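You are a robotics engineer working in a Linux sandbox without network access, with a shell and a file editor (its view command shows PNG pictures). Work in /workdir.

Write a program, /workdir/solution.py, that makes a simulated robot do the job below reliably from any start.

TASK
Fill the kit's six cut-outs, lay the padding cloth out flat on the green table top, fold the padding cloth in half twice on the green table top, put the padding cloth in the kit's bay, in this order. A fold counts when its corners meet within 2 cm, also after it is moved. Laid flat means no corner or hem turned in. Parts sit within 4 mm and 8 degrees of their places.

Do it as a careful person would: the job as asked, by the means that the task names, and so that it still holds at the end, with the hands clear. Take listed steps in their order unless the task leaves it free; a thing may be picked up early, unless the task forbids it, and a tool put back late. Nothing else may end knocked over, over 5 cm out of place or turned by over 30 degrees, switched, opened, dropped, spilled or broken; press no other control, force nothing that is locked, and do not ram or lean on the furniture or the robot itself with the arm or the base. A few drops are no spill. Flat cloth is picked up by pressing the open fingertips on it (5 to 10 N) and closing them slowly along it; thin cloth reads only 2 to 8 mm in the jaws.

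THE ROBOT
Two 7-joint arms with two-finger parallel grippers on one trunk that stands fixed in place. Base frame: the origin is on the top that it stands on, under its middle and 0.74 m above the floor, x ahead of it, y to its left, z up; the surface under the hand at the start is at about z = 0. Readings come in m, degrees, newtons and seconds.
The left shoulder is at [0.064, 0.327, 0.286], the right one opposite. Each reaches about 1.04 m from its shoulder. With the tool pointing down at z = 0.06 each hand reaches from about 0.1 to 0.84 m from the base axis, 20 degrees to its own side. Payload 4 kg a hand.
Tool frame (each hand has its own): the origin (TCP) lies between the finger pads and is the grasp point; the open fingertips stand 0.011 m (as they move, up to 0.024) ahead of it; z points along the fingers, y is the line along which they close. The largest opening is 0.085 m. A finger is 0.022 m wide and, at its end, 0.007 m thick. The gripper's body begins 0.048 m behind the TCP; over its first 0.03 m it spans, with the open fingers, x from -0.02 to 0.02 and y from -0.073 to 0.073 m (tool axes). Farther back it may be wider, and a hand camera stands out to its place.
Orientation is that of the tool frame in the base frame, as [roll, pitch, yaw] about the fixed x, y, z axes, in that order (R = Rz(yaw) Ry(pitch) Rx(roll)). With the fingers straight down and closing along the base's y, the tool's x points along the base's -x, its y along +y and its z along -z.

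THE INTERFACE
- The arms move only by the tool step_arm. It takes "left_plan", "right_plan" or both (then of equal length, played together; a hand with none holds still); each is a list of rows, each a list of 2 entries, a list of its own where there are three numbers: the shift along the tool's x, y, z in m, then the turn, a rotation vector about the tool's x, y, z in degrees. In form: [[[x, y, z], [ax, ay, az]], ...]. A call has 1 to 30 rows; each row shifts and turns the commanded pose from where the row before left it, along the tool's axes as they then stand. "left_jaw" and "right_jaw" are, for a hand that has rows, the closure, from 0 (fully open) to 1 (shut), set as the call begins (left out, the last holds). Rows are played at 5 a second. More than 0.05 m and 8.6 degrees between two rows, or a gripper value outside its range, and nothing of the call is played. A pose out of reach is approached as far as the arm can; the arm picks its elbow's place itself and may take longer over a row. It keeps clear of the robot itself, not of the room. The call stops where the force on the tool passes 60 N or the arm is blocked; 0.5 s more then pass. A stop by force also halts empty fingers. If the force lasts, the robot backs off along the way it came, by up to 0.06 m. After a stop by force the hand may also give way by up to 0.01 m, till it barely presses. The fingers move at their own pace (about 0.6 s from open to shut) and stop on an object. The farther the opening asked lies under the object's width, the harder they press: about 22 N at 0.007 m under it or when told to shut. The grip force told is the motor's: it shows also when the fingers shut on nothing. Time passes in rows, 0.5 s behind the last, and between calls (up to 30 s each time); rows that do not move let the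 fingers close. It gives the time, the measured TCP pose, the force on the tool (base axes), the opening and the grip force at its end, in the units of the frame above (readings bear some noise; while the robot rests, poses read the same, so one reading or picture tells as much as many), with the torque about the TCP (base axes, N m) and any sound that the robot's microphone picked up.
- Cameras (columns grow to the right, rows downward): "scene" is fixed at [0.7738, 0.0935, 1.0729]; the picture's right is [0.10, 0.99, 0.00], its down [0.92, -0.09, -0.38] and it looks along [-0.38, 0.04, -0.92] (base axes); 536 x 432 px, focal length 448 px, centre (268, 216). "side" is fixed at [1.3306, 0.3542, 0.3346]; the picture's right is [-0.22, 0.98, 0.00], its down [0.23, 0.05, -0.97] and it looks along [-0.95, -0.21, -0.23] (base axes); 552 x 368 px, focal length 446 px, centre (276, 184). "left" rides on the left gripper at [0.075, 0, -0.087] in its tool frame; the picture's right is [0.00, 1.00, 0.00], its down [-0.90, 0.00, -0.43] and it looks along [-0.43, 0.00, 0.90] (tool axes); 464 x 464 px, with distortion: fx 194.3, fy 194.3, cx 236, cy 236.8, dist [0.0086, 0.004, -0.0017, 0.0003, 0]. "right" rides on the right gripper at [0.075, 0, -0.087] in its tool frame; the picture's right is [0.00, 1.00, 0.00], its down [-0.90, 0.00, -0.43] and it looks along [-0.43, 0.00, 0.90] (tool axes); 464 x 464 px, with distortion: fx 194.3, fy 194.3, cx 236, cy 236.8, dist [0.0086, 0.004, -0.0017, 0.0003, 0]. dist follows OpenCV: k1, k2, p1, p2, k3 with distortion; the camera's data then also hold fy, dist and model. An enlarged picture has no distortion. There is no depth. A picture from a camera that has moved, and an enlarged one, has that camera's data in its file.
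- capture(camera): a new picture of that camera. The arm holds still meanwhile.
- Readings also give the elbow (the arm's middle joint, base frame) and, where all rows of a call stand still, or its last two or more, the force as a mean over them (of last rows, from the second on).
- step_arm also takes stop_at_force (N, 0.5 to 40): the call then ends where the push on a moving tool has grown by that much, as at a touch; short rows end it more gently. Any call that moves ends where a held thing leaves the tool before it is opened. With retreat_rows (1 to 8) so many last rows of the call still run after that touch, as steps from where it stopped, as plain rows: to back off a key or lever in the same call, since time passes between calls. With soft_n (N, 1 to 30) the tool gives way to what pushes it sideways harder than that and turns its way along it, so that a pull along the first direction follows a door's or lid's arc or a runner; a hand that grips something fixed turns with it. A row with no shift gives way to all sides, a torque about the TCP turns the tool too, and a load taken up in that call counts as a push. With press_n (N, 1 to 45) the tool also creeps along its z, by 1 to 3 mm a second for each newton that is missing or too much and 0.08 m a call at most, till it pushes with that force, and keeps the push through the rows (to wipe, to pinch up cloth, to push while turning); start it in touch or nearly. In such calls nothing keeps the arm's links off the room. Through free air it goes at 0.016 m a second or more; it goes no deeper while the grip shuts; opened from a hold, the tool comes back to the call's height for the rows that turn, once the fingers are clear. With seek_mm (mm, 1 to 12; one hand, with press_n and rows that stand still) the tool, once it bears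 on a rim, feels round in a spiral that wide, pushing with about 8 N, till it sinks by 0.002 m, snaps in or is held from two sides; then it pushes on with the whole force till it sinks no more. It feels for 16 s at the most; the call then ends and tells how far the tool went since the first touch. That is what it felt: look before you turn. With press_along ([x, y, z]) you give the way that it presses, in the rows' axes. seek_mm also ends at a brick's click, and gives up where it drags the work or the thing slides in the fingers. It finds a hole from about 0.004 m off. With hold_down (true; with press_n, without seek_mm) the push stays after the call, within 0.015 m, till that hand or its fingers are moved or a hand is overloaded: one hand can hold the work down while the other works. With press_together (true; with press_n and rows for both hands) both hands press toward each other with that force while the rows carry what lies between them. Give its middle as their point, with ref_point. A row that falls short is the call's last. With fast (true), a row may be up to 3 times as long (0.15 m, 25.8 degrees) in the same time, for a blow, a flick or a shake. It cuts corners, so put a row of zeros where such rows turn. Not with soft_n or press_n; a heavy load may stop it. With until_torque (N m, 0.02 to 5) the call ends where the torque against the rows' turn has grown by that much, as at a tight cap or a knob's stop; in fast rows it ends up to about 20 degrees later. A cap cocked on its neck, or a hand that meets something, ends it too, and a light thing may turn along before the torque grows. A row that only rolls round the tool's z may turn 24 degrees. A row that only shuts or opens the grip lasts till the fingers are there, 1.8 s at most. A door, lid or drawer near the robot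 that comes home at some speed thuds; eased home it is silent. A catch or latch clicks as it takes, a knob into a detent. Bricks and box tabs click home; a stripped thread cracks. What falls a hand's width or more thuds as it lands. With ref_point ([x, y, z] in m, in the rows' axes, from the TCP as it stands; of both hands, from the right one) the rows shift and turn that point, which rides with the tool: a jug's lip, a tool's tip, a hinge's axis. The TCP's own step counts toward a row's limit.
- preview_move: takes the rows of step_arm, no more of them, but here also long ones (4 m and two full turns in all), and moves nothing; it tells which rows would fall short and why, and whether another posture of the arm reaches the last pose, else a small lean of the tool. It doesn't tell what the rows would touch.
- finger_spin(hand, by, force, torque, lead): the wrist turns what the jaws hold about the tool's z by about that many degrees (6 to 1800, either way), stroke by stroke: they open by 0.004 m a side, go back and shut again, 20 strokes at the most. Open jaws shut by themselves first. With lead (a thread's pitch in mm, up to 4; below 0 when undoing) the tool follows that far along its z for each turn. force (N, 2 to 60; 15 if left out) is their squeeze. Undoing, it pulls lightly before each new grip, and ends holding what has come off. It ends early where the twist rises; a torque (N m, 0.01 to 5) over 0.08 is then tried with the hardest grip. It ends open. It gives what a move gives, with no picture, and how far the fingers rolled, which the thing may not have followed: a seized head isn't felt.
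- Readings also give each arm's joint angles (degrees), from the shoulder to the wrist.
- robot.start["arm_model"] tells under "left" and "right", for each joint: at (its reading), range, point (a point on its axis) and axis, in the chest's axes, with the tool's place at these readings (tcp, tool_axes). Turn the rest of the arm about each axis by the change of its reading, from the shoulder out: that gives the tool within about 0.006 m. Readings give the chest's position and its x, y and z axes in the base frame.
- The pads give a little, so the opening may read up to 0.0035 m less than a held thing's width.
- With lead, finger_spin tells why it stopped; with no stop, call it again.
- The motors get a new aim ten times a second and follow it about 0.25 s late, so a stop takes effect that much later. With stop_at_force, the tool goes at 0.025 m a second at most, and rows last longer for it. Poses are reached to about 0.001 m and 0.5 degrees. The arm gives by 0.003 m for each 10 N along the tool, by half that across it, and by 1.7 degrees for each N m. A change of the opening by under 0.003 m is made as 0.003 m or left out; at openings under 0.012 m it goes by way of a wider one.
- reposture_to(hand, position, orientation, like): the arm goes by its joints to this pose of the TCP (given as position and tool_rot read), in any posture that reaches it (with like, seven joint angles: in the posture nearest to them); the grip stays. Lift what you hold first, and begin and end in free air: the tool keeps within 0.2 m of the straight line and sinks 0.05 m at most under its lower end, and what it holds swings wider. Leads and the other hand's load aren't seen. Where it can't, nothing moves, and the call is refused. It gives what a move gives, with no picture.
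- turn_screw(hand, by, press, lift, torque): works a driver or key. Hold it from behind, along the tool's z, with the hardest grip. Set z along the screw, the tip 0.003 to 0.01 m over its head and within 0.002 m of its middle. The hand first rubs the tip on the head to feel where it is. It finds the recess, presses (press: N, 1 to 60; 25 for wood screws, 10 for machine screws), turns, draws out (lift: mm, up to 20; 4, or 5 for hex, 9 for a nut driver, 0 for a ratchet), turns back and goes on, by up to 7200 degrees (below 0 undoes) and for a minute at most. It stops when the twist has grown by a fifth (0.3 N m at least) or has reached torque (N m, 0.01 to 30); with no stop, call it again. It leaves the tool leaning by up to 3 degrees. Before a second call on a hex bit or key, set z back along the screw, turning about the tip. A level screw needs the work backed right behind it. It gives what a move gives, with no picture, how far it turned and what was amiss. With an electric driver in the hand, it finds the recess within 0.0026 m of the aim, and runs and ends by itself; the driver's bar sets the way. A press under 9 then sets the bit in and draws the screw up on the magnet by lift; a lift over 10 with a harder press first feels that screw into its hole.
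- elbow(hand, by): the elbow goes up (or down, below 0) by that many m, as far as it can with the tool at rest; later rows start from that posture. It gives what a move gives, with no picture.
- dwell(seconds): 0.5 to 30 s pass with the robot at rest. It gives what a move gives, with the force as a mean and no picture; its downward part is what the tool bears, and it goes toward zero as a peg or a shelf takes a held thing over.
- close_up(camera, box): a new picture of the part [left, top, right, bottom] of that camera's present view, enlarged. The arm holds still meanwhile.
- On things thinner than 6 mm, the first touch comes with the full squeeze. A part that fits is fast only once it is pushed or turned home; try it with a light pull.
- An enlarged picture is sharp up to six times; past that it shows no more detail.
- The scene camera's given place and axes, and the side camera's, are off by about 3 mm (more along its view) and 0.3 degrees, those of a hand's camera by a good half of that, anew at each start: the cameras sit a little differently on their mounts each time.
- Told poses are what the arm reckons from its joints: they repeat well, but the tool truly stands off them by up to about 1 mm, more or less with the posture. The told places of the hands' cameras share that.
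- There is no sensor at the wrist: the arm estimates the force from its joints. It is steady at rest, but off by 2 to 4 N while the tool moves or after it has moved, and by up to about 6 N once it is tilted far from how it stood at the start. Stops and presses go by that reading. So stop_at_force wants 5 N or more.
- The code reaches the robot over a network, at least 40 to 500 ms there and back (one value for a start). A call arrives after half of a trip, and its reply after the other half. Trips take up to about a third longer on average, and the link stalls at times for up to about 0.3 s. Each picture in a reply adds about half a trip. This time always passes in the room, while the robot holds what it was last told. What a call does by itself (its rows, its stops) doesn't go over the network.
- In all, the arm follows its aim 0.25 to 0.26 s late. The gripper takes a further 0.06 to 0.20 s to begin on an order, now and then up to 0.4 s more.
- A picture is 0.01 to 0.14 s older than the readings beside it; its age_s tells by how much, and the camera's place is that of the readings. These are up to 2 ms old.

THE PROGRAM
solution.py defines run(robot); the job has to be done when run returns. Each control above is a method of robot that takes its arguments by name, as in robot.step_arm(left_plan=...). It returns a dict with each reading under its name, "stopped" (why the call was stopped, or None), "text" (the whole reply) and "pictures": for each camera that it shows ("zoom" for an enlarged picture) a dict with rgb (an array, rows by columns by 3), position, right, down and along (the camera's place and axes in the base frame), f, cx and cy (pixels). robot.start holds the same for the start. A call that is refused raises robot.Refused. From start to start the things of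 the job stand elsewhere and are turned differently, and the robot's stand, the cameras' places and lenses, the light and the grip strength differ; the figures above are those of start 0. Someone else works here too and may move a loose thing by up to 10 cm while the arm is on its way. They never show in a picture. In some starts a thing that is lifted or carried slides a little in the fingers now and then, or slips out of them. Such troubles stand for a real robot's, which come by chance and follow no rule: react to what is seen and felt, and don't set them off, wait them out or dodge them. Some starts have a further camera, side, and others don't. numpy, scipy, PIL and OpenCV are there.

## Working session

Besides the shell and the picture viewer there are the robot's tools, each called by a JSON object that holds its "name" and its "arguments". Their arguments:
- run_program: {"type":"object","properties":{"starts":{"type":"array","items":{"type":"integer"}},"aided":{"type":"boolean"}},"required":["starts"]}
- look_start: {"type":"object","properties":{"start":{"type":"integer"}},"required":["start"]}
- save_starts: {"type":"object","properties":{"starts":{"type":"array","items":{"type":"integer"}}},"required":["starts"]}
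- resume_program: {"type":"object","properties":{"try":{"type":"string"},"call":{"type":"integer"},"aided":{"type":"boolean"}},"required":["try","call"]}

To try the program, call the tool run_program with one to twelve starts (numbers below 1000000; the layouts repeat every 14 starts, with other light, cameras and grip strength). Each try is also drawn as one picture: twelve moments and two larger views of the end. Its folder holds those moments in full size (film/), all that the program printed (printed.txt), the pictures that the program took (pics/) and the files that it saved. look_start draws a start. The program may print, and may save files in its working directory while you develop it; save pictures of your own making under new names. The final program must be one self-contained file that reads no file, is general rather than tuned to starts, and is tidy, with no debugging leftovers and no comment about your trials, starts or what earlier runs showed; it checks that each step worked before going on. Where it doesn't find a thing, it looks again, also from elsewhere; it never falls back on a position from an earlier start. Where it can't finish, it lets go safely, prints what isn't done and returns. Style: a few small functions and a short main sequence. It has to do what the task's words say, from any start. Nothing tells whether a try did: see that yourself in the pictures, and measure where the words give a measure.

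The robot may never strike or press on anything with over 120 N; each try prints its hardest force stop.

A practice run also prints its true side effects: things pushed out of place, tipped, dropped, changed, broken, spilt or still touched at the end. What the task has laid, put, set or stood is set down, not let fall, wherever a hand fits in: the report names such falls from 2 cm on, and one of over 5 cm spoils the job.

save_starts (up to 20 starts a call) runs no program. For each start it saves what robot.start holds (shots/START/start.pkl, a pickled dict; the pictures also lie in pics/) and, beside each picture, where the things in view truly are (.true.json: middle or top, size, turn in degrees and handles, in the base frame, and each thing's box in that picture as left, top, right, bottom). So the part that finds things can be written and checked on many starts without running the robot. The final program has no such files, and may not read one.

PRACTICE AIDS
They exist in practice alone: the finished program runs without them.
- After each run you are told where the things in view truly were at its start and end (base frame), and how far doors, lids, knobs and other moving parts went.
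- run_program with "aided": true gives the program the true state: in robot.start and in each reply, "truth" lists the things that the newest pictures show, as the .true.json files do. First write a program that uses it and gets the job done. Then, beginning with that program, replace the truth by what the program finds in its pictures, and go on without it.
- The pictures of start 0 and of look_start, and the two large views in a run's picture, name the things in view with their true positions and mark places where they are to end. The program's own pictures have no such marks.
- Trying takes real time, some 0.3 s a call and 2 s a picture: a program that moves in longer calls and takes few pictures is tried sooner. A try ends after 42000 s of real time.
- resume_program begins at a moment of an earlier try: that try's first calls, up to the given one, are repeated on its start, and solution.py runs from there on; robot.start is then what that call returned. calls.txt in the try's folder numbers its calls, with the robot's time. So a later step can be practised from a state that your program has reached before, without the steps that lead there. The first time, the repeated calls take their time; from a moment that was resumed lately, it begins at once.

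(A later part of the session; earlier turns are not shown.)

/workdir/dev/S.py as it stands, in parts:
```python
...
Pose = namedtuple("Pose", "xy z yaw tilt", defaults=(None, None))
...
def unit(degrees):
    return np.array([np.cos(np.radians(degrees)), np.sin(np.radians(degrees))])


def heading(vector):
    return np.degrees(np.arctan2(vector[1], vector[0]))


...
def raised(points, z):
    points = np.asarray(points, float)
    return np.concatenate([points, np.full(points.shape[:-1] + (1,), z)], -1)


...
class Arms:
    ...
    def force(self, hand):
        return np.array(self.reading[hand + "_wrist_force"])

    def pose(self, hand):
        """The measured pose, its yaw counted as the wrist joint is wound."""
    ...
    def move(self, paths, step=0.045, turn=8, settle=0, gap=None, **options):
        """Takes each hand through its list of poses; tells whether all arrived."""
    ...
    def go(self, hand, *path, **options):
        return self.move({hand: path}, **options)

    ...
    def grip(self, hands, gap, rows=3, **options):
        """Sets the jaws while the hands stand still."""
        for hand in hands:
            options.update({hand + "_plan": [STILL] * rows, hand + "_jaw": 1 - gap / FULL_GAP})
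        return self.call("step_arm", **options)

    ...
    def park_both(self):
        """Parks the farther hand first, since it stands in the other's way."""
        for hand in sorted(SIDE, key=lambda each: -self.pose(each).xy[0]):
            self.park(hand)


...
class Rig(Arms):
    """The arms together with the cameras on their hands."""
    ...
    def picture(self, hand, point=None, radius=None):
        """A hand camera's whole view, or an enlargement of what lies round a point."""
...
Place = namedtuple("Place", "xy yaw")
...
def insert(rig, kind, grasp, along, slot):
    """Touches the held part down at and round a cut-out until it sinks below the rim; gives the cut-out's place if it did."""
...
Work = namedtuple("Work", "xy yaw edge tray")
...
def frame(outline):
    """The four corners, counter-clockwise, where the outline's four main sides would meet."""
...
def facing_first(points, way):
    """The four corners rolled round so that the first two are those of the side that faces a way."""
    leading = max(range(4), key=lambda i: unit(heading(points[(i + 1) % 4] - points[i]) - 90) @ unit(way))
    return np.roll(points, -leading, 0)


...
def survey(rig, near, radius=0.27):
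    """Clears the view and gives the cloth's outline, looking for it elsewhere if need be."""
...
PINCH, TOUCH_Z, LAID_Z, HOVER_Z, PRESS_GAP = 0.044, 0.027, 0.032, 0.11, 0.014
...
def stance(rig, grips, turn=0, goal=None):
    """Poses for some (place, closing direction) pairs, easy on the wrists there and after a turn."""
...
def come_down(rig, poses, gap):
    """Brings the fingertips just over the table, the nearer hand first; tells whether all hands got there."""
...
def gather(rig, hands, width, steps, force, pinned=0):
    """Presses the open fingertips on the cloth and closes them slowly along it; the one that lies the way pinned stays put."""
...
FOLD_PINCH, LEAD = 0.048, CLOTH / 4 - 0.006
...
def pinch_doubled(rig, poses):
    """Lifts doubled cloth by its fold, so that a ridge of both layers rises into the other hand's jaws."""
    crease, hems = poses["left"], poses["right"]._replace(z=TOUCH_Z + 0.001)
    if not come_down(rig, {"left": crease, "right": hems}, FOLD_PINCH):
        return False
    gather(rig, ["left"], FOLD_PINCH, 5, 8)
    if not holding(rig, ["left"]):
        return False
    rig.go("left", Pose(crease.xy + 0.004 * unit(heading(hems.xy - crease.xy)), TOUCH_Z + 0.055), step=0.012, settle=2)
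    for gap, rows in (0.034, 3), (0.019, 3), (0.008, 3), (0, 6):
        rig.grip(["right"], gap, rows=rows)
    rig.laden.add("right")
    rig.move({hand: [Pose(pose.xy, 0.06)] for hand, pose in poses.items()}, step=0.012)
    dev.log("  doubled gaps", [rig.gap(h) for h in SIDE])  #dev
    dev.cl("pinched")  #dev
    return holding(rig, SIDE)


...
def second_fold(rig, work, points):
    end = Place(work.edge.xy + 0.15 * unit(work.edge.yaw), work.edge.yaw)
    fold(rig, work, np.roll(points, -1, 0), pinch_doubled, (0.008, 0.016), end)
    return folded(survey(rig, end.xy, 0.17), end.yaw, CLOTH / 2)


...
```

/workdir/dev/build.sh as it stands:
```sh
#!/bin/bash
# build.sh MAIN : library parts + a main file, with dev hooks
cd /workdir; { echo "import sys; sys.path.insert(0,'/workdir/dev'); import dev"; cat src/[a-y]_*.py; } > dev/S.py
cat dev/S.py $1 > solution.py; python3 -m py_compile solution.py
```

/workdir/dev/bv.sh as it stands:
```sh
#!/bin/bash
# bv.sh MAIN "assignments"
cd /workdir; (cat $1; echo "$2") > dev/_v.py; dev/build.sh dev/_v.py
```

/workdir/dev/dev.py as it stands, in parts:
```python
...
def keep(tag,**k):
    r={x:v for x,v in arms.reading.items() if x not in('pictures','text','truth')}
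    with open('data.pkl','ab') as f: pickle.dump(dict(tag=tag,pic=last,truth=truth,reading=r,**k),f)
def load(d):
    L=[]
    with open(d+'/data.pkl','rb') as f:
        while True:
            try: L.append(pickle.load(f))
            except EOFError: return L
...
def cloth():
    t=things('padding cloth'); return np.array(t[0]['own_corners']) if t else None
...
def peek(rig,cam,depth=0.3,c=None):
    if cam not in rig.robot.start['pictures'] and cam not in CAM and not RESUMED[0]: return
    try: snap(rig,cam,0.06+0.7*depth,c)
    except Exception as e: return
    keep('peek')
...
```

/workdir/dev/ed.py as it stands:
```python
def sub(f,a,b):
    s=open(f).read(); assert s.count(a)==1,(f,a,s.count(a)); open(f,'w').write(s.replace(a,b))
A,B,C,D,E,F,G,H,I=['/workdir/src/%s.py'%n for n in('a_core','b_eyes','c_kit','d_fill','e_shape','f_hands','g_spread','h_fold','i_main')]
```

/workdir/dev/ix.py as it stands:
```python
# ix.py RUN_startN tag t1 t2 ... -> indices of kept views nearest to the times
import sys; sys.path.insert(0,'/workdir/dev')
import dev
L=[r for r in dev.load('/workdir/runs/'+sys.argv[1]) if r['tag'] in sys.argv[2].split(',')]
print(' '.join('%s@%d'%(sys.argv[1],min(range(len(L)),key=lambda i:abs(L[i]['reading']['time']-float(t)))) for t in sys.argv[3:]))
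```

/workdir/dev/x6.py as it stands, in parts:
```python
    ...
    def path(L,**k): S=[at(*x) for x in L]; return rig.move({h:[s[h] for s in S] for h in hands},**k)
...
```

```bash
cd /workdir && python3 dev/t25.py '107_*'; grep -h "RESULT fold2\|CHECK" runs/107_start*/log.txt | grep -A1 "fold2" | grep -v "^--" | paste - - | cut -c1-150; cat start0/pics/000_scene.json | head -c 600; ls shots/0; python3 -c "
import json;print(json.load(open('/workdir/shots/0/pics/000_scene.true.json')))" 2>/dev/null | head -c 1500
```

```text
42 f1 n[157 157 157 153] -> [-3  0  7] [ 0 -3  5]
   f2 n[155 156 160 156] e[-78 -74 -76 -77] g0.0107 -> -5,4,10 -5,4,8 -15,-3,2 -> B-1,4,14 -1,4,12 -8,-3,7
43 f1 n[156 158 159 149] -> [-4 -1  3] [ 0 -7 18]
   f2 n[157 155 160 152] e[-78 -74 -68 -67] g0.0049 -> -22,-3,4 -20,-7,2 -10,-5,1 -> B-8,-2,11 -8,-6,8 -2,-4,6
44 f1 n[158 154 158 153] -> [ 0 -2  6] [-3 -3 14]
   f2 n[157 155 161 157] e[-76 -76 -71 -74] g0.004 -> -15,4,9 -17,1,8 -17,2,4 -> B-6,3,14 -6,1,13 -7,0,9
45 f1 n[157 155 148 159] -> [-4  3 11] [-4 -2  2]
   f2 n[156 159 156 154] e[-77 -73 -72 -76] g0.0052 -> -10,-5,13 -10,-4,9 -9,-7,4 -> B-6,-5,18 -6,-4,14 -6,-5,8
45 f1 n[159 152 152 161] -> [-6  4 10] [-3 -3  2]
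   f2 n[155 159 158 155] e[-79 -73 -76 -79] g0.0048 -> -6,-7,12 -12,-6,10 -12,-12,6 -> B-5,-6,18 -9,-5,15 -8,-8,10
46 f1 n[151 150 160 152] -> [-1  4 16] [-1  2  2]
   f2 n[151 155 157 160] e[-73 -71 -74 -75] g0.0051 -> -8,-6,19 -7,-3,4 -11,-9,4 -> B-5,-7,23 -5,-4,9 -7,-8,8
47 f1 n[139 157 158 158] -> [16 12 15] [-4 -1  2]
   f2 n[144 156 160 158] e[-58 -75 -73 -78] g0.0059 -> 0,-26,18 -10,-3,3 -10,-3,1 -> B8,-23,23 -7,-3,7 -8,-2,5
48 f1 n[151 149 158 156] -> [-4 -3  8] [-4 -7  8]
   f2 n[161 158 157 150] e[-73 -69 -76 -80] g0.0109 -> -19,-3,4 -56,-92,3 -60,-97,1
49 f1 n[158 152 156 153] -> [-9 -6  2] [ 2 -4 16]
   f2 n[161 155 159 154] e[-80 -70 -74 -72] g0.0041 -> -5,-19,7 -5,-21,5 -21,-4,5
49 f1 n[157 153 158 158] -> [-14  15   1] [ 1 16  1]
   f2 n[149 165 148 165] e[-76 -62 -66 -65] g0.0121 -> 22,21,1 -39,-72,3 -38,-83,1
50 f1 n[156 157 157 155] -> [-15  -4   6] [-2 -7  1]
   f2 n[158 154 163 155] e[-80 -64 -69 -72] g0.0041 -> -12,8,13 -21,-2,6 -21,-1,5 -> B2,6,20 -3,-5,15 -3,-2,13
51 f1 n[158 156 128 154] -> [-2  0  2] [-33  27   2]
   f2 n[159 159 126 155] e[-81 -78 -43 -75] g0.0036 -> -9,5,17 -9,0,6 19,-27,2 -> B-5,-1,24 -3,-3,14 21,-33,6
52 f1 n[153 157 161 155] -> [-2 -4  7] [ -1 -11   1]
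   f2 n[160 155 163 152] e[-78 -76 -71 -73] g0.0043 -> -123,70,8 -121,65,3 -116,70,4 -> B-56,16,19 -53,10,9 -55,11,5
53 f1 n[154 144 159 153] -> [-1 -1  3] [-2 -2  3]
   f2 n[156 155 161 159] e[-75 -73 -75 -77] g0.0065 -> -7,3,7 -12,-2,2 -9,3,1 -> B-5,2,10 -7,0,8 -7,2,6
 1380 RESULT fold2 max 15	 1380 CHECK excess [-3.  8.  7.  5.] astray 5 missing [1 1 6 4] calls 694
 1424 RESULT fold2 max 12	 1424 CHECK excess [-1.  6.  8.  3.] astray 3 missing [1 3 4 5] calls 720
  852 RESULT fold2 max 22	  852 CHECK excess [-1.  6.  5.  5.] astray 4 missing [2 1 3 2] calls 439
  893 RESULT fold2 max 10	  893 CHECK excess [3. 8. 5. 3.] astray 2 missing [1 1 3 2] calls 465
 1754 RESULT fold2 max 18	 1754 CHECK excess [0. 4. 5. 4.] astray 1 missing [2 2 3 2] calls 926
 1799 RESULT fold2 max 11	 1799 CHECK excess [0. 8. 4. 4.] astray 3 missing [0 2 4 3] calls 952
 1487 RESULT fold2 max 16	 1487 CHECK excess [-4.  3.  4.  6.] astray 3 missing [1 2 3 4] calls 716
 1539 RESULT fold2 max 15	 1539 CHECK excess [  5. -99.  48.  29.] astray 33 missing [2 2 2 27] calls 743
 2017 RESULT fold2 max 18	 2017 CHECK excess [-4.  6. 11.  5.] astray 5 missing [0 3 6 2] calls 968
 2069 RESULT fold2 max 15	 2069 CHECK excess [  8. -93.  45.  33.] astray 34 missing [2 4 6 28] calls 995
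 1398 RESULT fold2 max 19	 1398 CHECK excess [2. 4. 3. 8.] astray 4 missing [2 1 3 2] calls 696
 1450 RESULT fold2 max 19	 1450 CHECK excess [4. 8. 3. 7.] astray 2 missing [2 0 2 2] calls 722
 1437 RESULT fold2 max 31	 1437 CHECK excess [-1.  5.  4.  7.] astray 5 missing [3 3 5 3] calls 690
 1489 RESULT fold2 max 32	 1489 CHECK excess [2. 5. 3. 8.] astray 5 missing [2 1 7 3] calls 716
 2194 RESULT fold2 max 114	 2194 CHECK excess [-2. -2. 36. 45.] astray 24 missing [1 0 1 37] calls 1125
  656 RESULT fold2 max 24	  656 CHECK excess [-2. 15. 19. 15.] astray 20 missing [1 2 7 23] calls 348
 1247 RESULT fold2 max 121	 1247 CHECK excess [-15.  -7.  49.  35.] astray 31 missing [1 0 16 33] calls 640
  800 RESULT fold2 max 22	  800 CHECK excess [-1. 13.  7.  4.] astray 8 missing [0 2 8 7] calls 447
  839 RESULT fold2 max 15	  839 CHECK excess [-0.  7. 11.  6.] astray 4 missing [3 6 5 6] calls 473
 2126 RESULT fold2 max 45	 2126 CHECK excess [-4.  6.  7.  5.] astray 6 missing [9 2 3 5] calls 968
 2172 RESULT fold2 max 45	 2172 CHECK excess [ 2.  9.  6. -2.] astray 4 missing [5 3 1 3] calls 994
 1075 RESULT fold2 max 142	 1075 CHECK excess [-5.  7.  4.  5.] astray 4 missing [1 2 2 2] calls 603
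 1119 RESULT fold2 max 58	 1119 CHECK excess [1. 6. 3. 5.] astray 4 missing [2 6 3 2] calls 629
  758 RESULT fold2 max 11	  758 CHECK excess [3. 8. 6. 6.] astray 4 missing [2 2 6 4] calls 375
  806 RESULT fold2 max 7	  806 CHECK excess [5. 9. 6. 8.] astray 3 missing [2 2 5 2] calls 401
{"position": [0.7738, 0.0935, 1.0729], "right": [0.1006, 0.9949, 0.0], "down": [0.9191, -0.0929, -0.383], "along": [-0.381, 0.0385, -0.9238], "f": 447.8, "cx": 268.0, "cy": 216.0, "age_s": 0.027}pics
start.pkl
{'time_s': 0.0, 'things': [{'name': 'lashing coil', 'centre': [0.396, -0.081, 0.013], 'size': [0.055, 0.055, 0.025], 'yaw': -134.0, 'tilt': 0, 'foot_top_z': [0.0, 0.025], 'box': [173, 235, 196, 258]}, {'name': 'small cam buckle', 'centre': [0.424, 0.202, 0.01], 'size': [0.034, 0.048, 0.02], 'yaw': -72.0, 'tilt': 0, 'foot_top_z': [0.0, 0.02], 'box': [288, 236, 309, 259]}, {'name': 'edge guard', 'centre': [0.487, 0.149, 0.018], 'size': [0.04, 0.04, 0.035], 'yaw': -156.0, 'tilt': 0, 'foot_top_z': [0.0, 0.035], 'box': [276, 260, 292, 286]}, {'name': 'lashing coil', 'centre': [0.497, -0.009, 0.013], 'size': [0.055, 0.055, 0.025], 'yaw': 40.0, 'tilt': 0, 'foot_top_z': [0.0, 0.025], 'box': [204, 272, 227, 296]}, {'name': 'small cam buckle', 'centre': [0.368, 0.095, 0.01], 'size': [0.034, 0.048, 0.02], 'yaw': 47.0, 'tilt': 0, 'foot_top_z': [0.0, 0.02], 'box': [243, 219, 265, 243]}, {'name': 'edge guard', 'centre': [0.283, 0.094, 0.018], 'size': [0.04, 0.04, 0.035], 'yaw': -145.0, 'tilt': 0, 'foot_top_z': [0.0, 0.035], 'box': [248, 186, 262, 211]}, {'name': 'padding cloth', 'centre': [0.198, -0.143, 0.019], 'corners': [[0.233, -0.048, 0.013], [0.114, -0.092, 0.001], [0.172, -0.244, 0.007], [0.282, -0.114, 0.001]], 'top_z': 0.056, 'own_corners': [[0.172, -0.244, 0.007], [0.242, -0.173, 0.002],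 [0.282, -0.114, 0.001], [0.143, -0.093, 0.002]], 'lies_open': 0.21, 'box': [150, 152, 196, 200]}, {'name': 'green table top', 'top': [0.276, 0.163, 0.0], 'size': [1.26, 0.66], 'yaw': 45.0}, {'nam
```

```bash
cd /workdir && python3 - <<'E'
import sys; sys.path.insert(0,'dev')
from ed import *
sub(H,'''    rig.go("left", Pose(crease.xy + 0.004 * unit(heading(hems.xy - crease.xy)), TOUCH_Z + 0.055), step=0.012, settle=2)
    for gap, rows in (0.034, 3), (0.019, 3), (0.008, 3), (0, 6):
        rig.grip(["right"], gap, rows=rows)
''','''    for lift in 0.055, 0.068:
        rig.grip(["right"], FOLD_PINCH)
        rig.go("left", Pose(crease.xy + 0.004 * unit(heading(hems.xy - crease.xy)), TOUCH_Z + lift), step=0.012, settle=2)
        for gap, rows in (0.034, 3), (0.019, 3), (0.008, 3), (0, 6):
            rig.grip(["right"], gap, rows=rows)
        dev.log("  ridge", lift, rig.gap("right"))  #dev
        if 0.0028 < rig.gap("right") < 0.008:
            break
''')
E
cat > dev/x37.py <<'E'

def slip_off(rig, hands, way):
    poses = {hand: rig.pose(hand) for hand in hands}
    for ahead,dz,gap in STEPS:
        rig.move({hand: [Pose(pose.xy + ahead * unit(way), pose.z+dz)] for hand, pose in poses.items()}, gap=gap, settle=2, step=0.008)
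        dev.cl("slip %.3f %.3f f%.1f %.1f"%(ahead,dz,rig.force('left')[2],rig.force('right')[2]))
    dev.peek(rig,'side',0.1)
def run(robot):
    rig=Rig(robot); dev.RESUMED[0]=True; dev.YAW[0]=WORK.yaw
    way=(WORK.edge.yaw + 20) // 90 * 90
    second_fold(rig,WORK,facing_first(frame(survey(rig,WORK.xy,0.22)),way))
W45=Work(np.array([0.3461,0.079]),45,Place(np.array([0.4843,-0.1228]),135),Place(np.array([0.594,0.311]),45))
W90=Work(np.array([0.331,0.]),0,Place(np.array([0.527,-0.045]),180),Place(np.array([0.3,0.543]),90))
WORK=W90
E
dev/bv.sh dev/x37.py "STEPS=[(0.003,0,0.012),(0.012,0,0.012),(0.021,0,0.012),(0.03,0,0.012),(0.04,0.003,0.012),(0.045,0.04,0.012)]"
```

```text
(no output)
```

{"name": "resume_program", "arguments": {"try": "107_start48", "call": 1089, "aided": true}}

```text
start 48: the program crashed; ended at 2265 s after 69 calls; force stops 0; side effects: lk cloth is still touched; picture: runs/110_start48/film.png
truly, at the start (base frame, m): lashing coil middle [0.355, 0.203, 0.013], turned -131.0 degrees; small cam buckle middle [0.214, 0.258, 0.01], turned -112.0 degrees; edge guard middle [0.213, 0.154, 0.018], turned -160.0 degrees; lashing coil middle [0.459, 0.156, 0.013], turned 172.0 degrees; small cam buckle middle [0.32, 0.302, 0.01], turned 117.0 degrees; edge guard middle [0.236, 0.348, 0.018], turned 94.0 degrees; padding cloth middle [0.34, -0.082, 0.018], its own corners [[0.393, -0.167, 0.01], [0.397, -0.079, 0.001], [0.371, 0.002, 0.001], [0.249, -0.101, 0.001]], 23% lying open; green table top top [0.18, 0.21, 0.0], turned 90.0 degrees; kit's bay top [0.224, 0.54, 0.004], turned 90.0 degrees; kit tray middle [0.3, 0.54, 0.012], turned 90.0 degrees
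truly, at the end (base frame, m): lashing coil middle [0.372, 0.474, 0.029], turned -131.0 degrees; small cam buckle middle [0.44, 0.546, 0.026], turned 90.0 degrees; edge guard middle [0.372, 0.614, 0.034], turned 90.0 degrees; lashing coil middle [0.44, 0.474, 0.029], turned -173.0 degrees; small cam buckle middle [0.372, 0.545, 0.026], turned 90.0 degrees; edge guard middle [0.439, 0.613, 0.034], turned 180.0 degrees; padding cloth middle [0.526, -0.501, 0.195], its own corners [[0.57, -0.515, 0.04], [0.508, -0.462, 0.034], [0.56, -0.524, 0.217], [0.552, -0.478, 0.23]], 14% lying open; green table top top [0.18, 0.21, 0.0], turned 90.0 degrees; kit's bay top [0.224, 0.54, 0.004], turned 90.0 degrees
Traceback (most recent call last):
  File "solution.py", line 1509, in run
    second_fold(rig,WORK,facing_first(frame(survey(rig,WORK.xy,0.22)),way))
    ~~~~~~~~~~~^^^^^^^^^^^^^^^^^^^^^^^^^^^^^^^^^^^^^^^^^^^^^^^^^^^^^^^^^^^^
  File "solution.py", line 1411, in second_fold
    return folded(survey(rig, end.xy, 0.17), end.yaw, CLOTH / 2)
                  ~~~~~~^^^^^^^^^^^^^^^^^^^
  File "solution.py", line 909, in survey
    raise Failed("the cloth was not found")
<run_path>.Failed: the cloth was not found
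```

```bash
cd /workdir && cut -c1-260 runs/110_start48/log.txt && python3 dev/vw.py 3 460 peek $(python3 dev/ix.py 110_start48 peek 0 99999)
```

```text
 2133 fold at [ 0.3178 -0.0027] 179.1 -89.08 [n [-155.  159.  159. -151.] e [-75. -73. -77. -78.]] [179.1 179.1] calls 8
 2146   pressed [[left 0.0239 6.8 [-10.9986   0.1728]]]
 2155   pinched [[left 0.0125 24.6 0.0271 [ 0.2475 -0.0018] 179.2]]
 2174   ridge 0.055 0.0106
 2193   ridge 0.068 0.0099
 2194   doubled gaps [0.0125 0.0099]
 2194   # pinched (359 -121 11) (380 117 1) (384 117 8) (371 -107 8) open 0.36 top 0.07 sides [239 8 224 19] diag [239 224]
 2200   gaps [0.0033 0.0106]
 2200   # hang (586 7 -2) (607 -10 -8) (604 -129 49) (598 -122 70) open 0.1 top 0.207 sides [28 132 23 148] diag [146 137]
 2210   # laid (474 5 4) (496 -23 1) (430 -131 6) (411 -118 2) open 0.29 top 0.043 sides [36 127 23 138] diag [143 127]
 2212   # slip 0.003 0.000 f-1.5 -0.6 (473 5 4) (495 -23 1) (430 -131 4) (411 -118 2) open 0.3 top 0.035 sides [36 126 23 138] diag [143 127]
 2213   # slip 0.012 0.000 f-2.3 -2.8 (468 5 4) (489 -21 1) (425 -130 4) (406 -117 2) open 0.3 top 0.036 sides [34 126 23 137] diag [142 127]
 2214   # slip 0.021 0.000 f-1.6 -2.2 (459 4 4) (480 -22 1) (416 -131 5) (397 -118 2) open 0.3 top 0.036 sides [34 126 23 137] diag [142 127]
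 2216   # slip 0.030 0.000 f-0.9 -1.6 (449 5 4) (470 -22 1) (406 -130 4) (387 -118 2) open 0.3 top 0.037 sides [34 126 23 138] diag [142 127]
 2217   # slip 0.040 0.003 f-0.6 -0.4 (439 5 4) (460 -22 1) (396 -131 4) (377 -118 2) open 0.3 top 0.038 sides [34 126 23 138] diag [143 127]
 2219   # slip 0.045 0.040 f-2.2 -0.9 (423 3 3) (443 -25 1) (377 -132 5) (358 -118 2) open 0.28 top 0.075 sides [34 126 24 137] diag [143 126]
```

View /workdir/dev/m1.png

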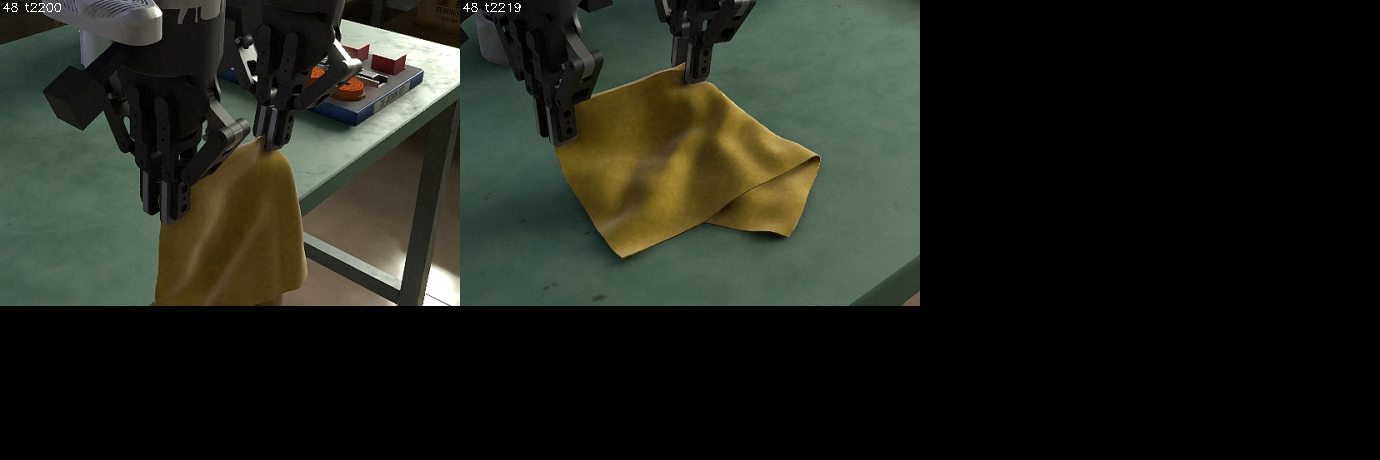

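```bash
cd /workdir && cat dev/ix.py dev/vw.py | head -50; python3 - <<'E'
import sys; sys.path.insert(0,'dev')
import dev
for r in ('109_start48','110_start48'):
    L=dev.load('runs/'+r); print([(i,x['tag'],round(x['reading']['time'])) for i,x in enumerate(L)])
E
ls runs | sed -n '80,125p' | tr '\n' ' '
```

```text
# ix.py RUN_startN tag t1 t2 ... -> indices of kept views nearest to the times
import sys; sys.path.insert(0,'/workdir/dev')
import dev
L=[r for r in dev.load('/workdir/runs/'+sys.argv[1]) if r['tag'] in sys.argv[2].split(',')]
print(' '.join('%s@%d'%(sys.argv[1],min(range(len(L)),key=lambda i:abs(L[i]['reading']['time']-float(t)))) for t in sys.argv[3:]))
# vw.py COLS SIZE [tags] run...   montage of kept cloth views
import sys; sys.path.insert(0,'/workdir/dev')
from S import *
import glob,os
def tile(r,size,name):
    if r['tag']=='peek':
        im=np.asarray(r['pic']['rgb']); h,w=im.shape[:2]; k=size/max(h,w); o=np.zeros((size,size,3),np.uint8); im=cv2.resize(im,(int(w*k),int(h*k)),interpolation=cv2.INTER_AREA); o[:im.shape[0],:im.shape[1]]=im
    else:
        p=Picture(r['pic']); c=r['c']; half=r['half']
        if r.get('outline') is not None and os.environ.get('FIT','1')=='1':
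            c=middle(r['outline']); half=length(r['outline']-c).max()+0.025
        g=np.dstack(np.meshgrid(np.arange(size),np.arange(size)))*(2*half/size)-half
        xy=c+np.dstack([g[...,1],g[...,0]])   # x down, y right
        o=np.exp(np.nan_to_num(p.colours(raised(xy,r.get('z',0.002)),0.4))); o=np.clip(o*215/np.percentile(o[...,0],97),0,255).astype(np.uint8).copy()
        px=lambda q:tuple(np.round((np.array(q[:2])-c+half)[::-1]*size/2/half).astype(int).tolist())
        if r.get('outline') is not None and os.environ.get('OUT','1')=='1':
            for q in r['outline'][::4]: cv2.circle(o,px(q),0,(0,0,255),-1)
            for k in corners(r['outline']): cv2.circle(o,px(k.tip),2,(0,255,255),-1)
        for t in r['truth'] or []:
            if t['name']=='padding cloth':
                for i,q in enumerate(t['own_corners']): cv2.circle(o,px(q),1,(255,0,0),-1); cv2.putText(o,str(i),px(q),0,0.4,(255,0,0),1)
    cv2.putText(o,'%s t%d'%(name,r['reading']['time']),(2,11),0,0.4,(255,255,255),1); return o
cols,size,tags=int(sys.argv[1]),int(sys.argv[2]),sys.argv[3].split(',')
T=[]
for a in sys.argv[4:]:
    a,_,sl=a.partition('@')
    for d in sorted(glob.glob('/workdir/runs/'+a),key=lambda d:(d.split('_start')[0],int(d.split('start')[-1]))):
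        L=[r for r in dev.load(d) if r['tag'] in tags]
        if sl: L=eval('L[%s]'%sl); L=L if isinstance(L,list) else [L]
        T+=[tile(r,size,d.split('start')[-1]) for r in L]
        if os.environ.get('ROW'): T+=[T[0]*0]*(-len(T)%cols)
T+=[T[0]*0]*(-len(T)%cols)
dev.save('/workdir/dev/m1.png',np.vstack([np.hstack(T[i:i+cols]) for i in range(0,len(T),cols)]))
[(0, 'cloth', 2133), (1, 'peek', 2159), (2, 'peek', 2168), (3, 'peek', 2176), (4, 'peek', 2178), (5, 'peek', 2185), (6, 'peek', 2193), (7, 'cloth', 2216)]
[(0, 'cloth', 2133), (1, 'peek', 2200), (2, 'peek', 2210), (3, 'peek', 2219), (4, 'cloth', 2239)]
048_start0 049_start0 050_start1 051_start1 052_start0 052_start13 052_start2 052_start3 052_start4 052_start5 052_start6 052_start9 053_start2 054_start2 055_start1 056_start1 057_start1 058_start1 059_start1 060_start0 060_start1 060_start10 060_start12 060_start13 060_start2 060_start3 060_start4 060_start5 060_start6 060_start7 060_start9 061_start0 062_start0 063_start0 063_start1 063_start10 063_start12 063_start13 063_start2 063_start3 063_start4 063_start5 063_start7 063_start8 063_start9 064_start12 
```

```bash
cd /workdir && python3 dev/vw.py 3 420 peek 109_start48 && cp dev/m1.png dev/m2.png && cat > dev/x38.py <<'E'

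def run(robot):
    rig=Rig(robot); dev.RESUMED[0]=True; dev.YAW[0]=0
    centre,line=np.array([0.318,-0.0026]),179.05
    rig.park_both()
    poses=stance(rig,{h:(centre+o*unit(line),line+90) for h,o in (('left',0.0715),('right',-0.0795+INSET))},-89,np.array([0.527,-0.045]))
    crease, hems = poses["left"], poses["right"]._replace(z=TOUCH_Z + HOV)
    come_down(rig, {"left": crease, "right": hems}, FOLD_PINCH); c=centre
    def see(tag,pic=True):
        if pic: rig.picture('right',raised(hems.xy,0.015),0.055); dev.keep('peek')
        C=dev.cloth(); n=(C[:,:2]-c)@unit(line-90); dev.log('%s g%.1f %.1f f%.1f bottom %d top %d'%(tag,1000*rig.gap('left'),1000*rig.gap('right'),rig.force('right')[2],1000*(n[1]-n[0]),1000*(n[2]-n[3])))
    gather(rig, ["left"], FOLD_PINCH, 5, 8)
    exec(BODY)
    rig.move({hand: [Pose(pose.xy, 0.1)] for hand, pose in poses.items()}, step=0.012); see('up')
    rig.move({hand: [Pose(pose.xy, 0.2)] for hand, pose in poses.items()}, step=0.02,settle=3); dev.cl('hang')
E
dev/bv.sh dev/x38.py "INSET=0.016; HOV=0.001; BODY='''
rig.go('left', Pose(crease.xy + 0.004 * unit(heading(hems.xy - crease.xy)), TOUCH_Z + 0.072), step=0.012, settle=2); see('lift')
for gap, rows in (0.034, 3), (0.019, 3), (0.008, 3), (0, 6):
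    rig.grip(['right'], gap, rows=rows); see('close')
'''"
```

```text
(no output)
```

View /workdir/dev/m2.png

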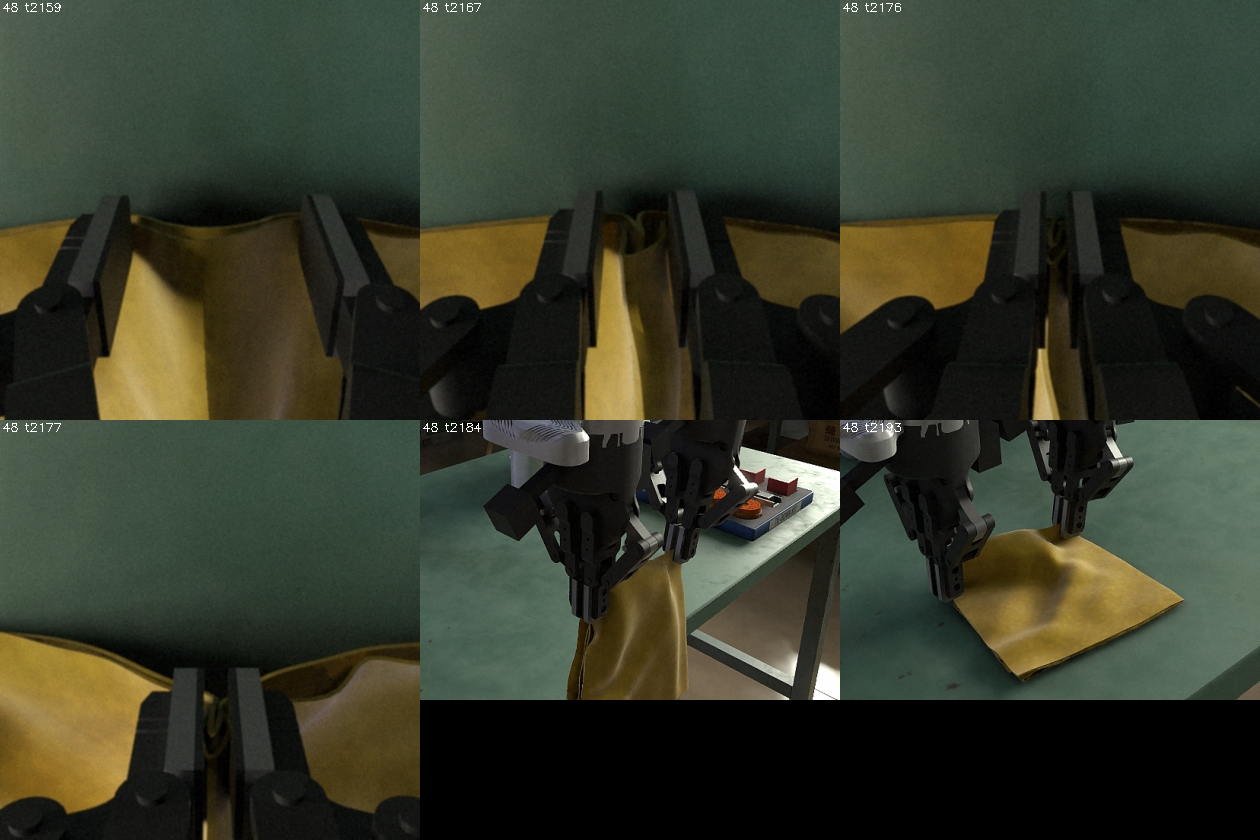

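{"name": "resume_program", "arguments": {"try": "107_start48", "call": 1089, "aided": true}}

```text
start 48: the program ran to its end; ended at 2182 s after 31 calls; force stops 0; side effects: lk cloth is still touched; picture: runs/111_start48/film.png
truly, at the start (base frame, m): lashing coil middle [0.355, 0.203, 0.013], turned -131.0 degrees; small cam buckle middle [0.214, 0.258, 0.01], turned -112.0 degrees; edge guard middle [0.213, 0.154, 0.018], turned -160.0 degrees; lashing coil middle [0.459, 0.156, 0.013], turned 172.0 degrees; small cam buckle middle [0.32, 0.302, 0.01], turned 117.0 degrees; edge guard middle [0.236, 0.348, 0.018], turned 94.0 degrees; padding cloth middle [0.34, -0.082, 0.018], its own corners [[0.393, -0.167, 0.01], [0.397, -0.079, 0.001], [0.371, 0.002, 0.001], [0.249, -0.101, 0.001]], 23% lying open; green table top top [0.18, 0.21, 0.0], turned 90.0 degrees; kit's bay top [0.224, 0.54, 0.004], turned 90.0 degrees; kit tray middle [0.3, 0.54, 0.012], turned 90.0 degrees
truly, at the end (base frame, m): lashing coil middle [0.372, 0.474, 0.029], turned -131.0 degrees; small cam buckle middle [0.44, 0.546, 0.026], turned 90.0 degrees; edge guard middle [0.372, 0.614, 0.034], turned 90.0 degrees; lashing coil middle [0.44, 0.474, 0.029], turned -173.0 degrees; small cam buckle middle [0.372, 0.545, 0.026], turned 90.0 degrees; edge guard middle [0.439, 0.613, 0.034], turned 180.0 degrees; padding cloth middle [0.323, -0.002, 0.122], its own corners [[0.385, 0.008, 0.059], [0.391, 0.002, 0.065], [0.411, 0.002, 0.069], [0.397, 0.001, 0.07]], 10% lying open; green table top top [0.18, 0.21, 0.0], turned 90.0 degrees; kit's bay top [0.224, 0.54, 0.004], turned 90.0 degrees
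```

```bash
cd /workdir && cut -c1-260 runs/111_start48/log.txt && python3 dev/vw.py 3 420 peek 111_start48
```

```text
 2144   pressed [[left 0.0241 6.8 [-11.3965   0.2996]]]
 2153   pinched [[left 0.0033 30.7 0.027 [ 0.2476 -0.0013] 179]]
 2156 lift g3.3 48.5 f-2.2 bottom 276 top 274
 2162 close g3.3 32.3 f-2.3 bottom 268 top 265
 2168 close g3.3 18.8 f-2.2 bottom 255 top 253
 2170 close g3.3 6.9 f1.1 bottom 245 top 242
 2177 close g3.3 6.9 f1.1 bottom 245 top 242
 2179 up g3.3 5.9 f-1.8 bottom 153 top 149
 2182   # hang (384 8 59) (391 2 65) (411 3 69) (396 1 70) open 0.1 top 0.211 sides [11 20 15 18] diag [29 7]
```

View /workdir/dev/m1.png

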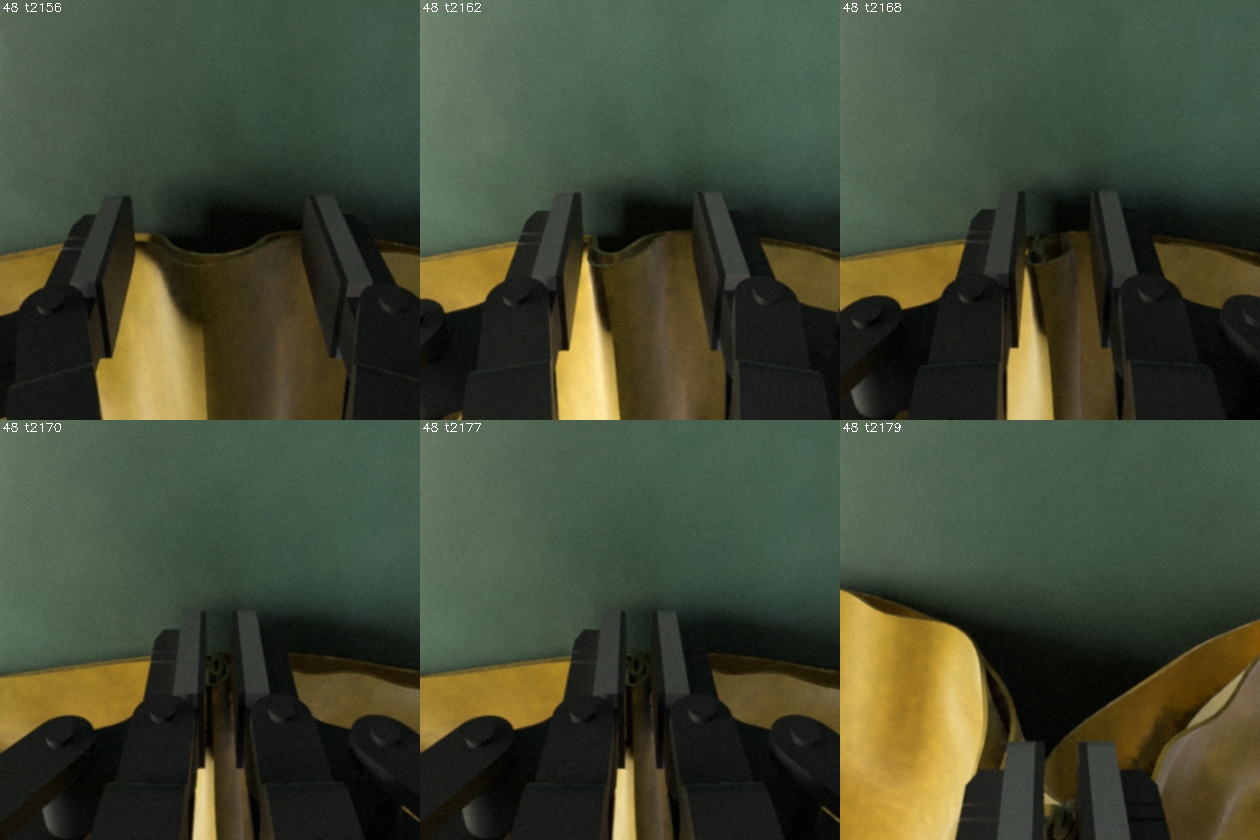

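```bash
cd /workdir && python3 - <<'E'
import sys; sys.path.insert(0,'dev')
from ed import *
sub(H,'for lift in 0.055, 0.068:','for lift in 0.064, 0.076:')
sub(H,'pinch_doubled, (0.008, 0.016), end)','pinch_doubled, (0.008, 0.025), end)')
sub(H,'''        dev.log("  ridge", lift, rig.gap("right"))  #dev''','''        dev.log("  ridge", lift, rig.gap("right")); rig.picture("right", raised(hems.xy, 0.015), 0.055); dev.keep("peek")  #dev''')
E
dev/bv.sh dev/x37.py "STEPS=[(0.006,0,0.02),(0.016,0,0.02),(0.026,0,0.02),(0.036,0,0.02),(0.046,0.0,0.02),(0.05,0.04,0.03)]"
```

```text
(no output)
```

{"name": "resume_program", "arguments": {"try": "107_start48", "call": 1089, "aided": true}}

```text
start 48: the program ran to its end; ended at 2232 s after 54 calls; force stops 2, the hardest at 64 N; side effects: none; picture: runs/112_start48/film.png
truly, at the start (base frame, m): lashing coil middle [0.355, 0.203, 0.013], turned -131.0 degrees; small cam buckle middle [0.214, 0.258, 0.01], turned -112.0 degrees; edge guard middle [0.213, 0.154, 0.018], turned -160.0 degrees; lashing coil middle [0.459, 0.156, 0.013], turned 172.0 degrees; small cam buckle middle [0.32, 0.302, 0.01], turned 117.0 degrees; edge guard middle [0.236, 0.348, 0.018], turned 94.0 degrees; padding cloth middle [0.34, -0.082, 0.018], its own corners [[0.393, -0.167, 0.01], [0.397, -0.079, 0.001], [0.371, 0.002, 0.001], [0.249, -0.101, 0.001]], 23% lying open; green table top top [0.18, 0.21, 0.0], turned 90.0 degrees; kit's bay top [0.224, 0.54, 0.004], turned 90.0 degrees; kit tray middle [0.3, 0.54, 0.012], turned 90.0 degrees
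truly, at the end (base frame, m): lashing coil middle [0.372, 0.474, 0.029], turned -131.0 degrees; small cam buckle middle [0.44, 0.546, 0.026], turned 90.0 degrees; edge guard middle [0.372, 0.614, 0.034], turned 90.0 degrees; lashing coil middle [0.44, 0.474, 0.029], turned -173.0 degrees; small cam buckle middle [0.372, 0.545, 0.026], turned 90.0 degrees; edge guard middle [0.439, 0.613, 0.034], turned 180.0 degrees; padding cloth middle [0.337, -0.049, 0.005], its own corners [[0.387, -0.142, 0.001], [0.386, -0.14, 0.003], [0.387, -0.144, 0.013], [0.373, -0.134, 0.001]], 26% lying open; green table top top [0.18, 0.21, 0.0], turned 90.0 degrees; kit's bay top [0.224, 0.54, 0.004], turned 90.0 degrees
```

```bash
cd /workdir && cut -c1-260 runs/112_start48/log.txt && python3 dev/vw.py 2 500 peek 112_start48
```

```text
 2133 fold at [ 0.318  -0.0026] 179.1 -89.05 [n [-155.  159.  159. -151.] e [-75. -72. -76. -78.]] [179.1 179.1] calls 8
 2146   pressed [[left 0.0242 6.2 [-11.4929   0.5027]]]
 2159   pinched [[left 0.005 8.2 0.0269 [ 0.248  -0.0011] 179]]
 2183   ridge 0.064 0.0063
 2185   doubled gaps [0.005 0.0063]
 2185   # pinched (362 -128 8) (372 117 1) (376 116 7) (365 -124 7) open 0.37 top 0.063 sides [245 7 240 5] diag [244 241]
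 2191    short right 0.02298 [ 0.6026 -0.1038  0.2   ] 90.34 at [ 0.602  -0.1056  0.1771 90.3385  3.1854  2.22  ] [19.3 47 -8 59.6 6.7 77.6 -116.2]
 2191   gaps [0.005 0.005]
 2191   # hang (570 -109 33) (579 -109 33) (598 -103 30) (573 -107 37) open 0.09 top 0.187 sides [9 20 26 5] diag [29 7]
 2200    short left 0.01464 [0.3078 0.0128 0.032 ] 90.68 at [ 0.3109  0.0157  0.046  90.2249 -0.9391 15.7971] [23.3 36.5 -26.9 126.2 30.5 9.8 16.3]
 2200   # laid (426 -131 1) (426 -129 3) (427 -134 10) (412 -124 1) open 0.21 top 0.048 sides [3 9 20 16] diag [10 15]
 2201    stopped: stopped in row 3 (left hand): the force on the tool passed its limit at 63 N (the readings are from after the stop) (hand on the other arm); the commanded pose is now the measured one
 2201   # slip 0.006 0.000 f-1.7 -0.1 (430 -125 1) (429 -123 3) (431 -126 14) (416 -119 1) open 0.25 top 0.034 sides [3 12 21 15] diag [13 14]
 2202   # slip 0.016 0.000 f7.6 -8.9 (417 -132 1) (416 -130 3) (417 -133 13) (402 -125 1) open 0.25 top 0.034 sides [3 10 21 17] diag [12 15]
 2204   # slip 0.026 0.000 f14.7 -16.4 (405 -135 1) (405 -133 3) (406 -137 13) (391 -128 1) open 0.25 top 0.035 sides [3 11 21 16] diag [12 15]
 2205   # slip 0.036 0.000 f22.2 -23.6 (395 -139 1) (395 -137 3) (396 -140 13) (381 -131 1) open 0.25 top 0.034 sides [3 10 21 16] diag [12 15]
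 2206   # slip 0.046 0.000 f26.6 -29.9 (387 -142 1) (386 -140 3) (387 -144 13) (373 -134 1) open 0.25 top 0.033 sides [3 11 21 16] diag [12 14]
 2209   # slip 0.050 0.040 f33.0 -37.5 (387 -142 1) (386 -140 3) (387 -144 13) (373 -134 1) open 0.26 top 0.019 sides [3 11 21 16] diag [12 14]
 2211    stopped: stopped in row 2 (left hand): the force on the tool passed its limit at 64 N (the readings are from after the stop) (hand on the other arm); the commanded pose is now the measured one
 2213    short left 0.1393 [ 0.2734 -0.0218  0.3   ] None at [ 0.2735 -0.0163  0.1608 86.9035 -0.3454  1.0202] [33.6 26.8 -34 106.9 18.8 50.8 16.6]
 2217    short left 0.01489 [0.5526 0.5049 0.36  ] 180 at [  0.5496   0.4963   0.3718 180.3974   0.3069  -0.9979] [-19.7 29 -2.7 56 2.4 94.9 17.1]
 2232 RESULT fold2 max 21
 2232   # folded (387 -142 1) (386 -140 3) (387 -144 13) (373 -134 1) open 0.26 top 0.019 sides [3 11 21 16] diag [12 14]
 2232 CHECK excess [-0.  5.  5.  6.] astray 2 missing [2 2 2 3] calls 54
```

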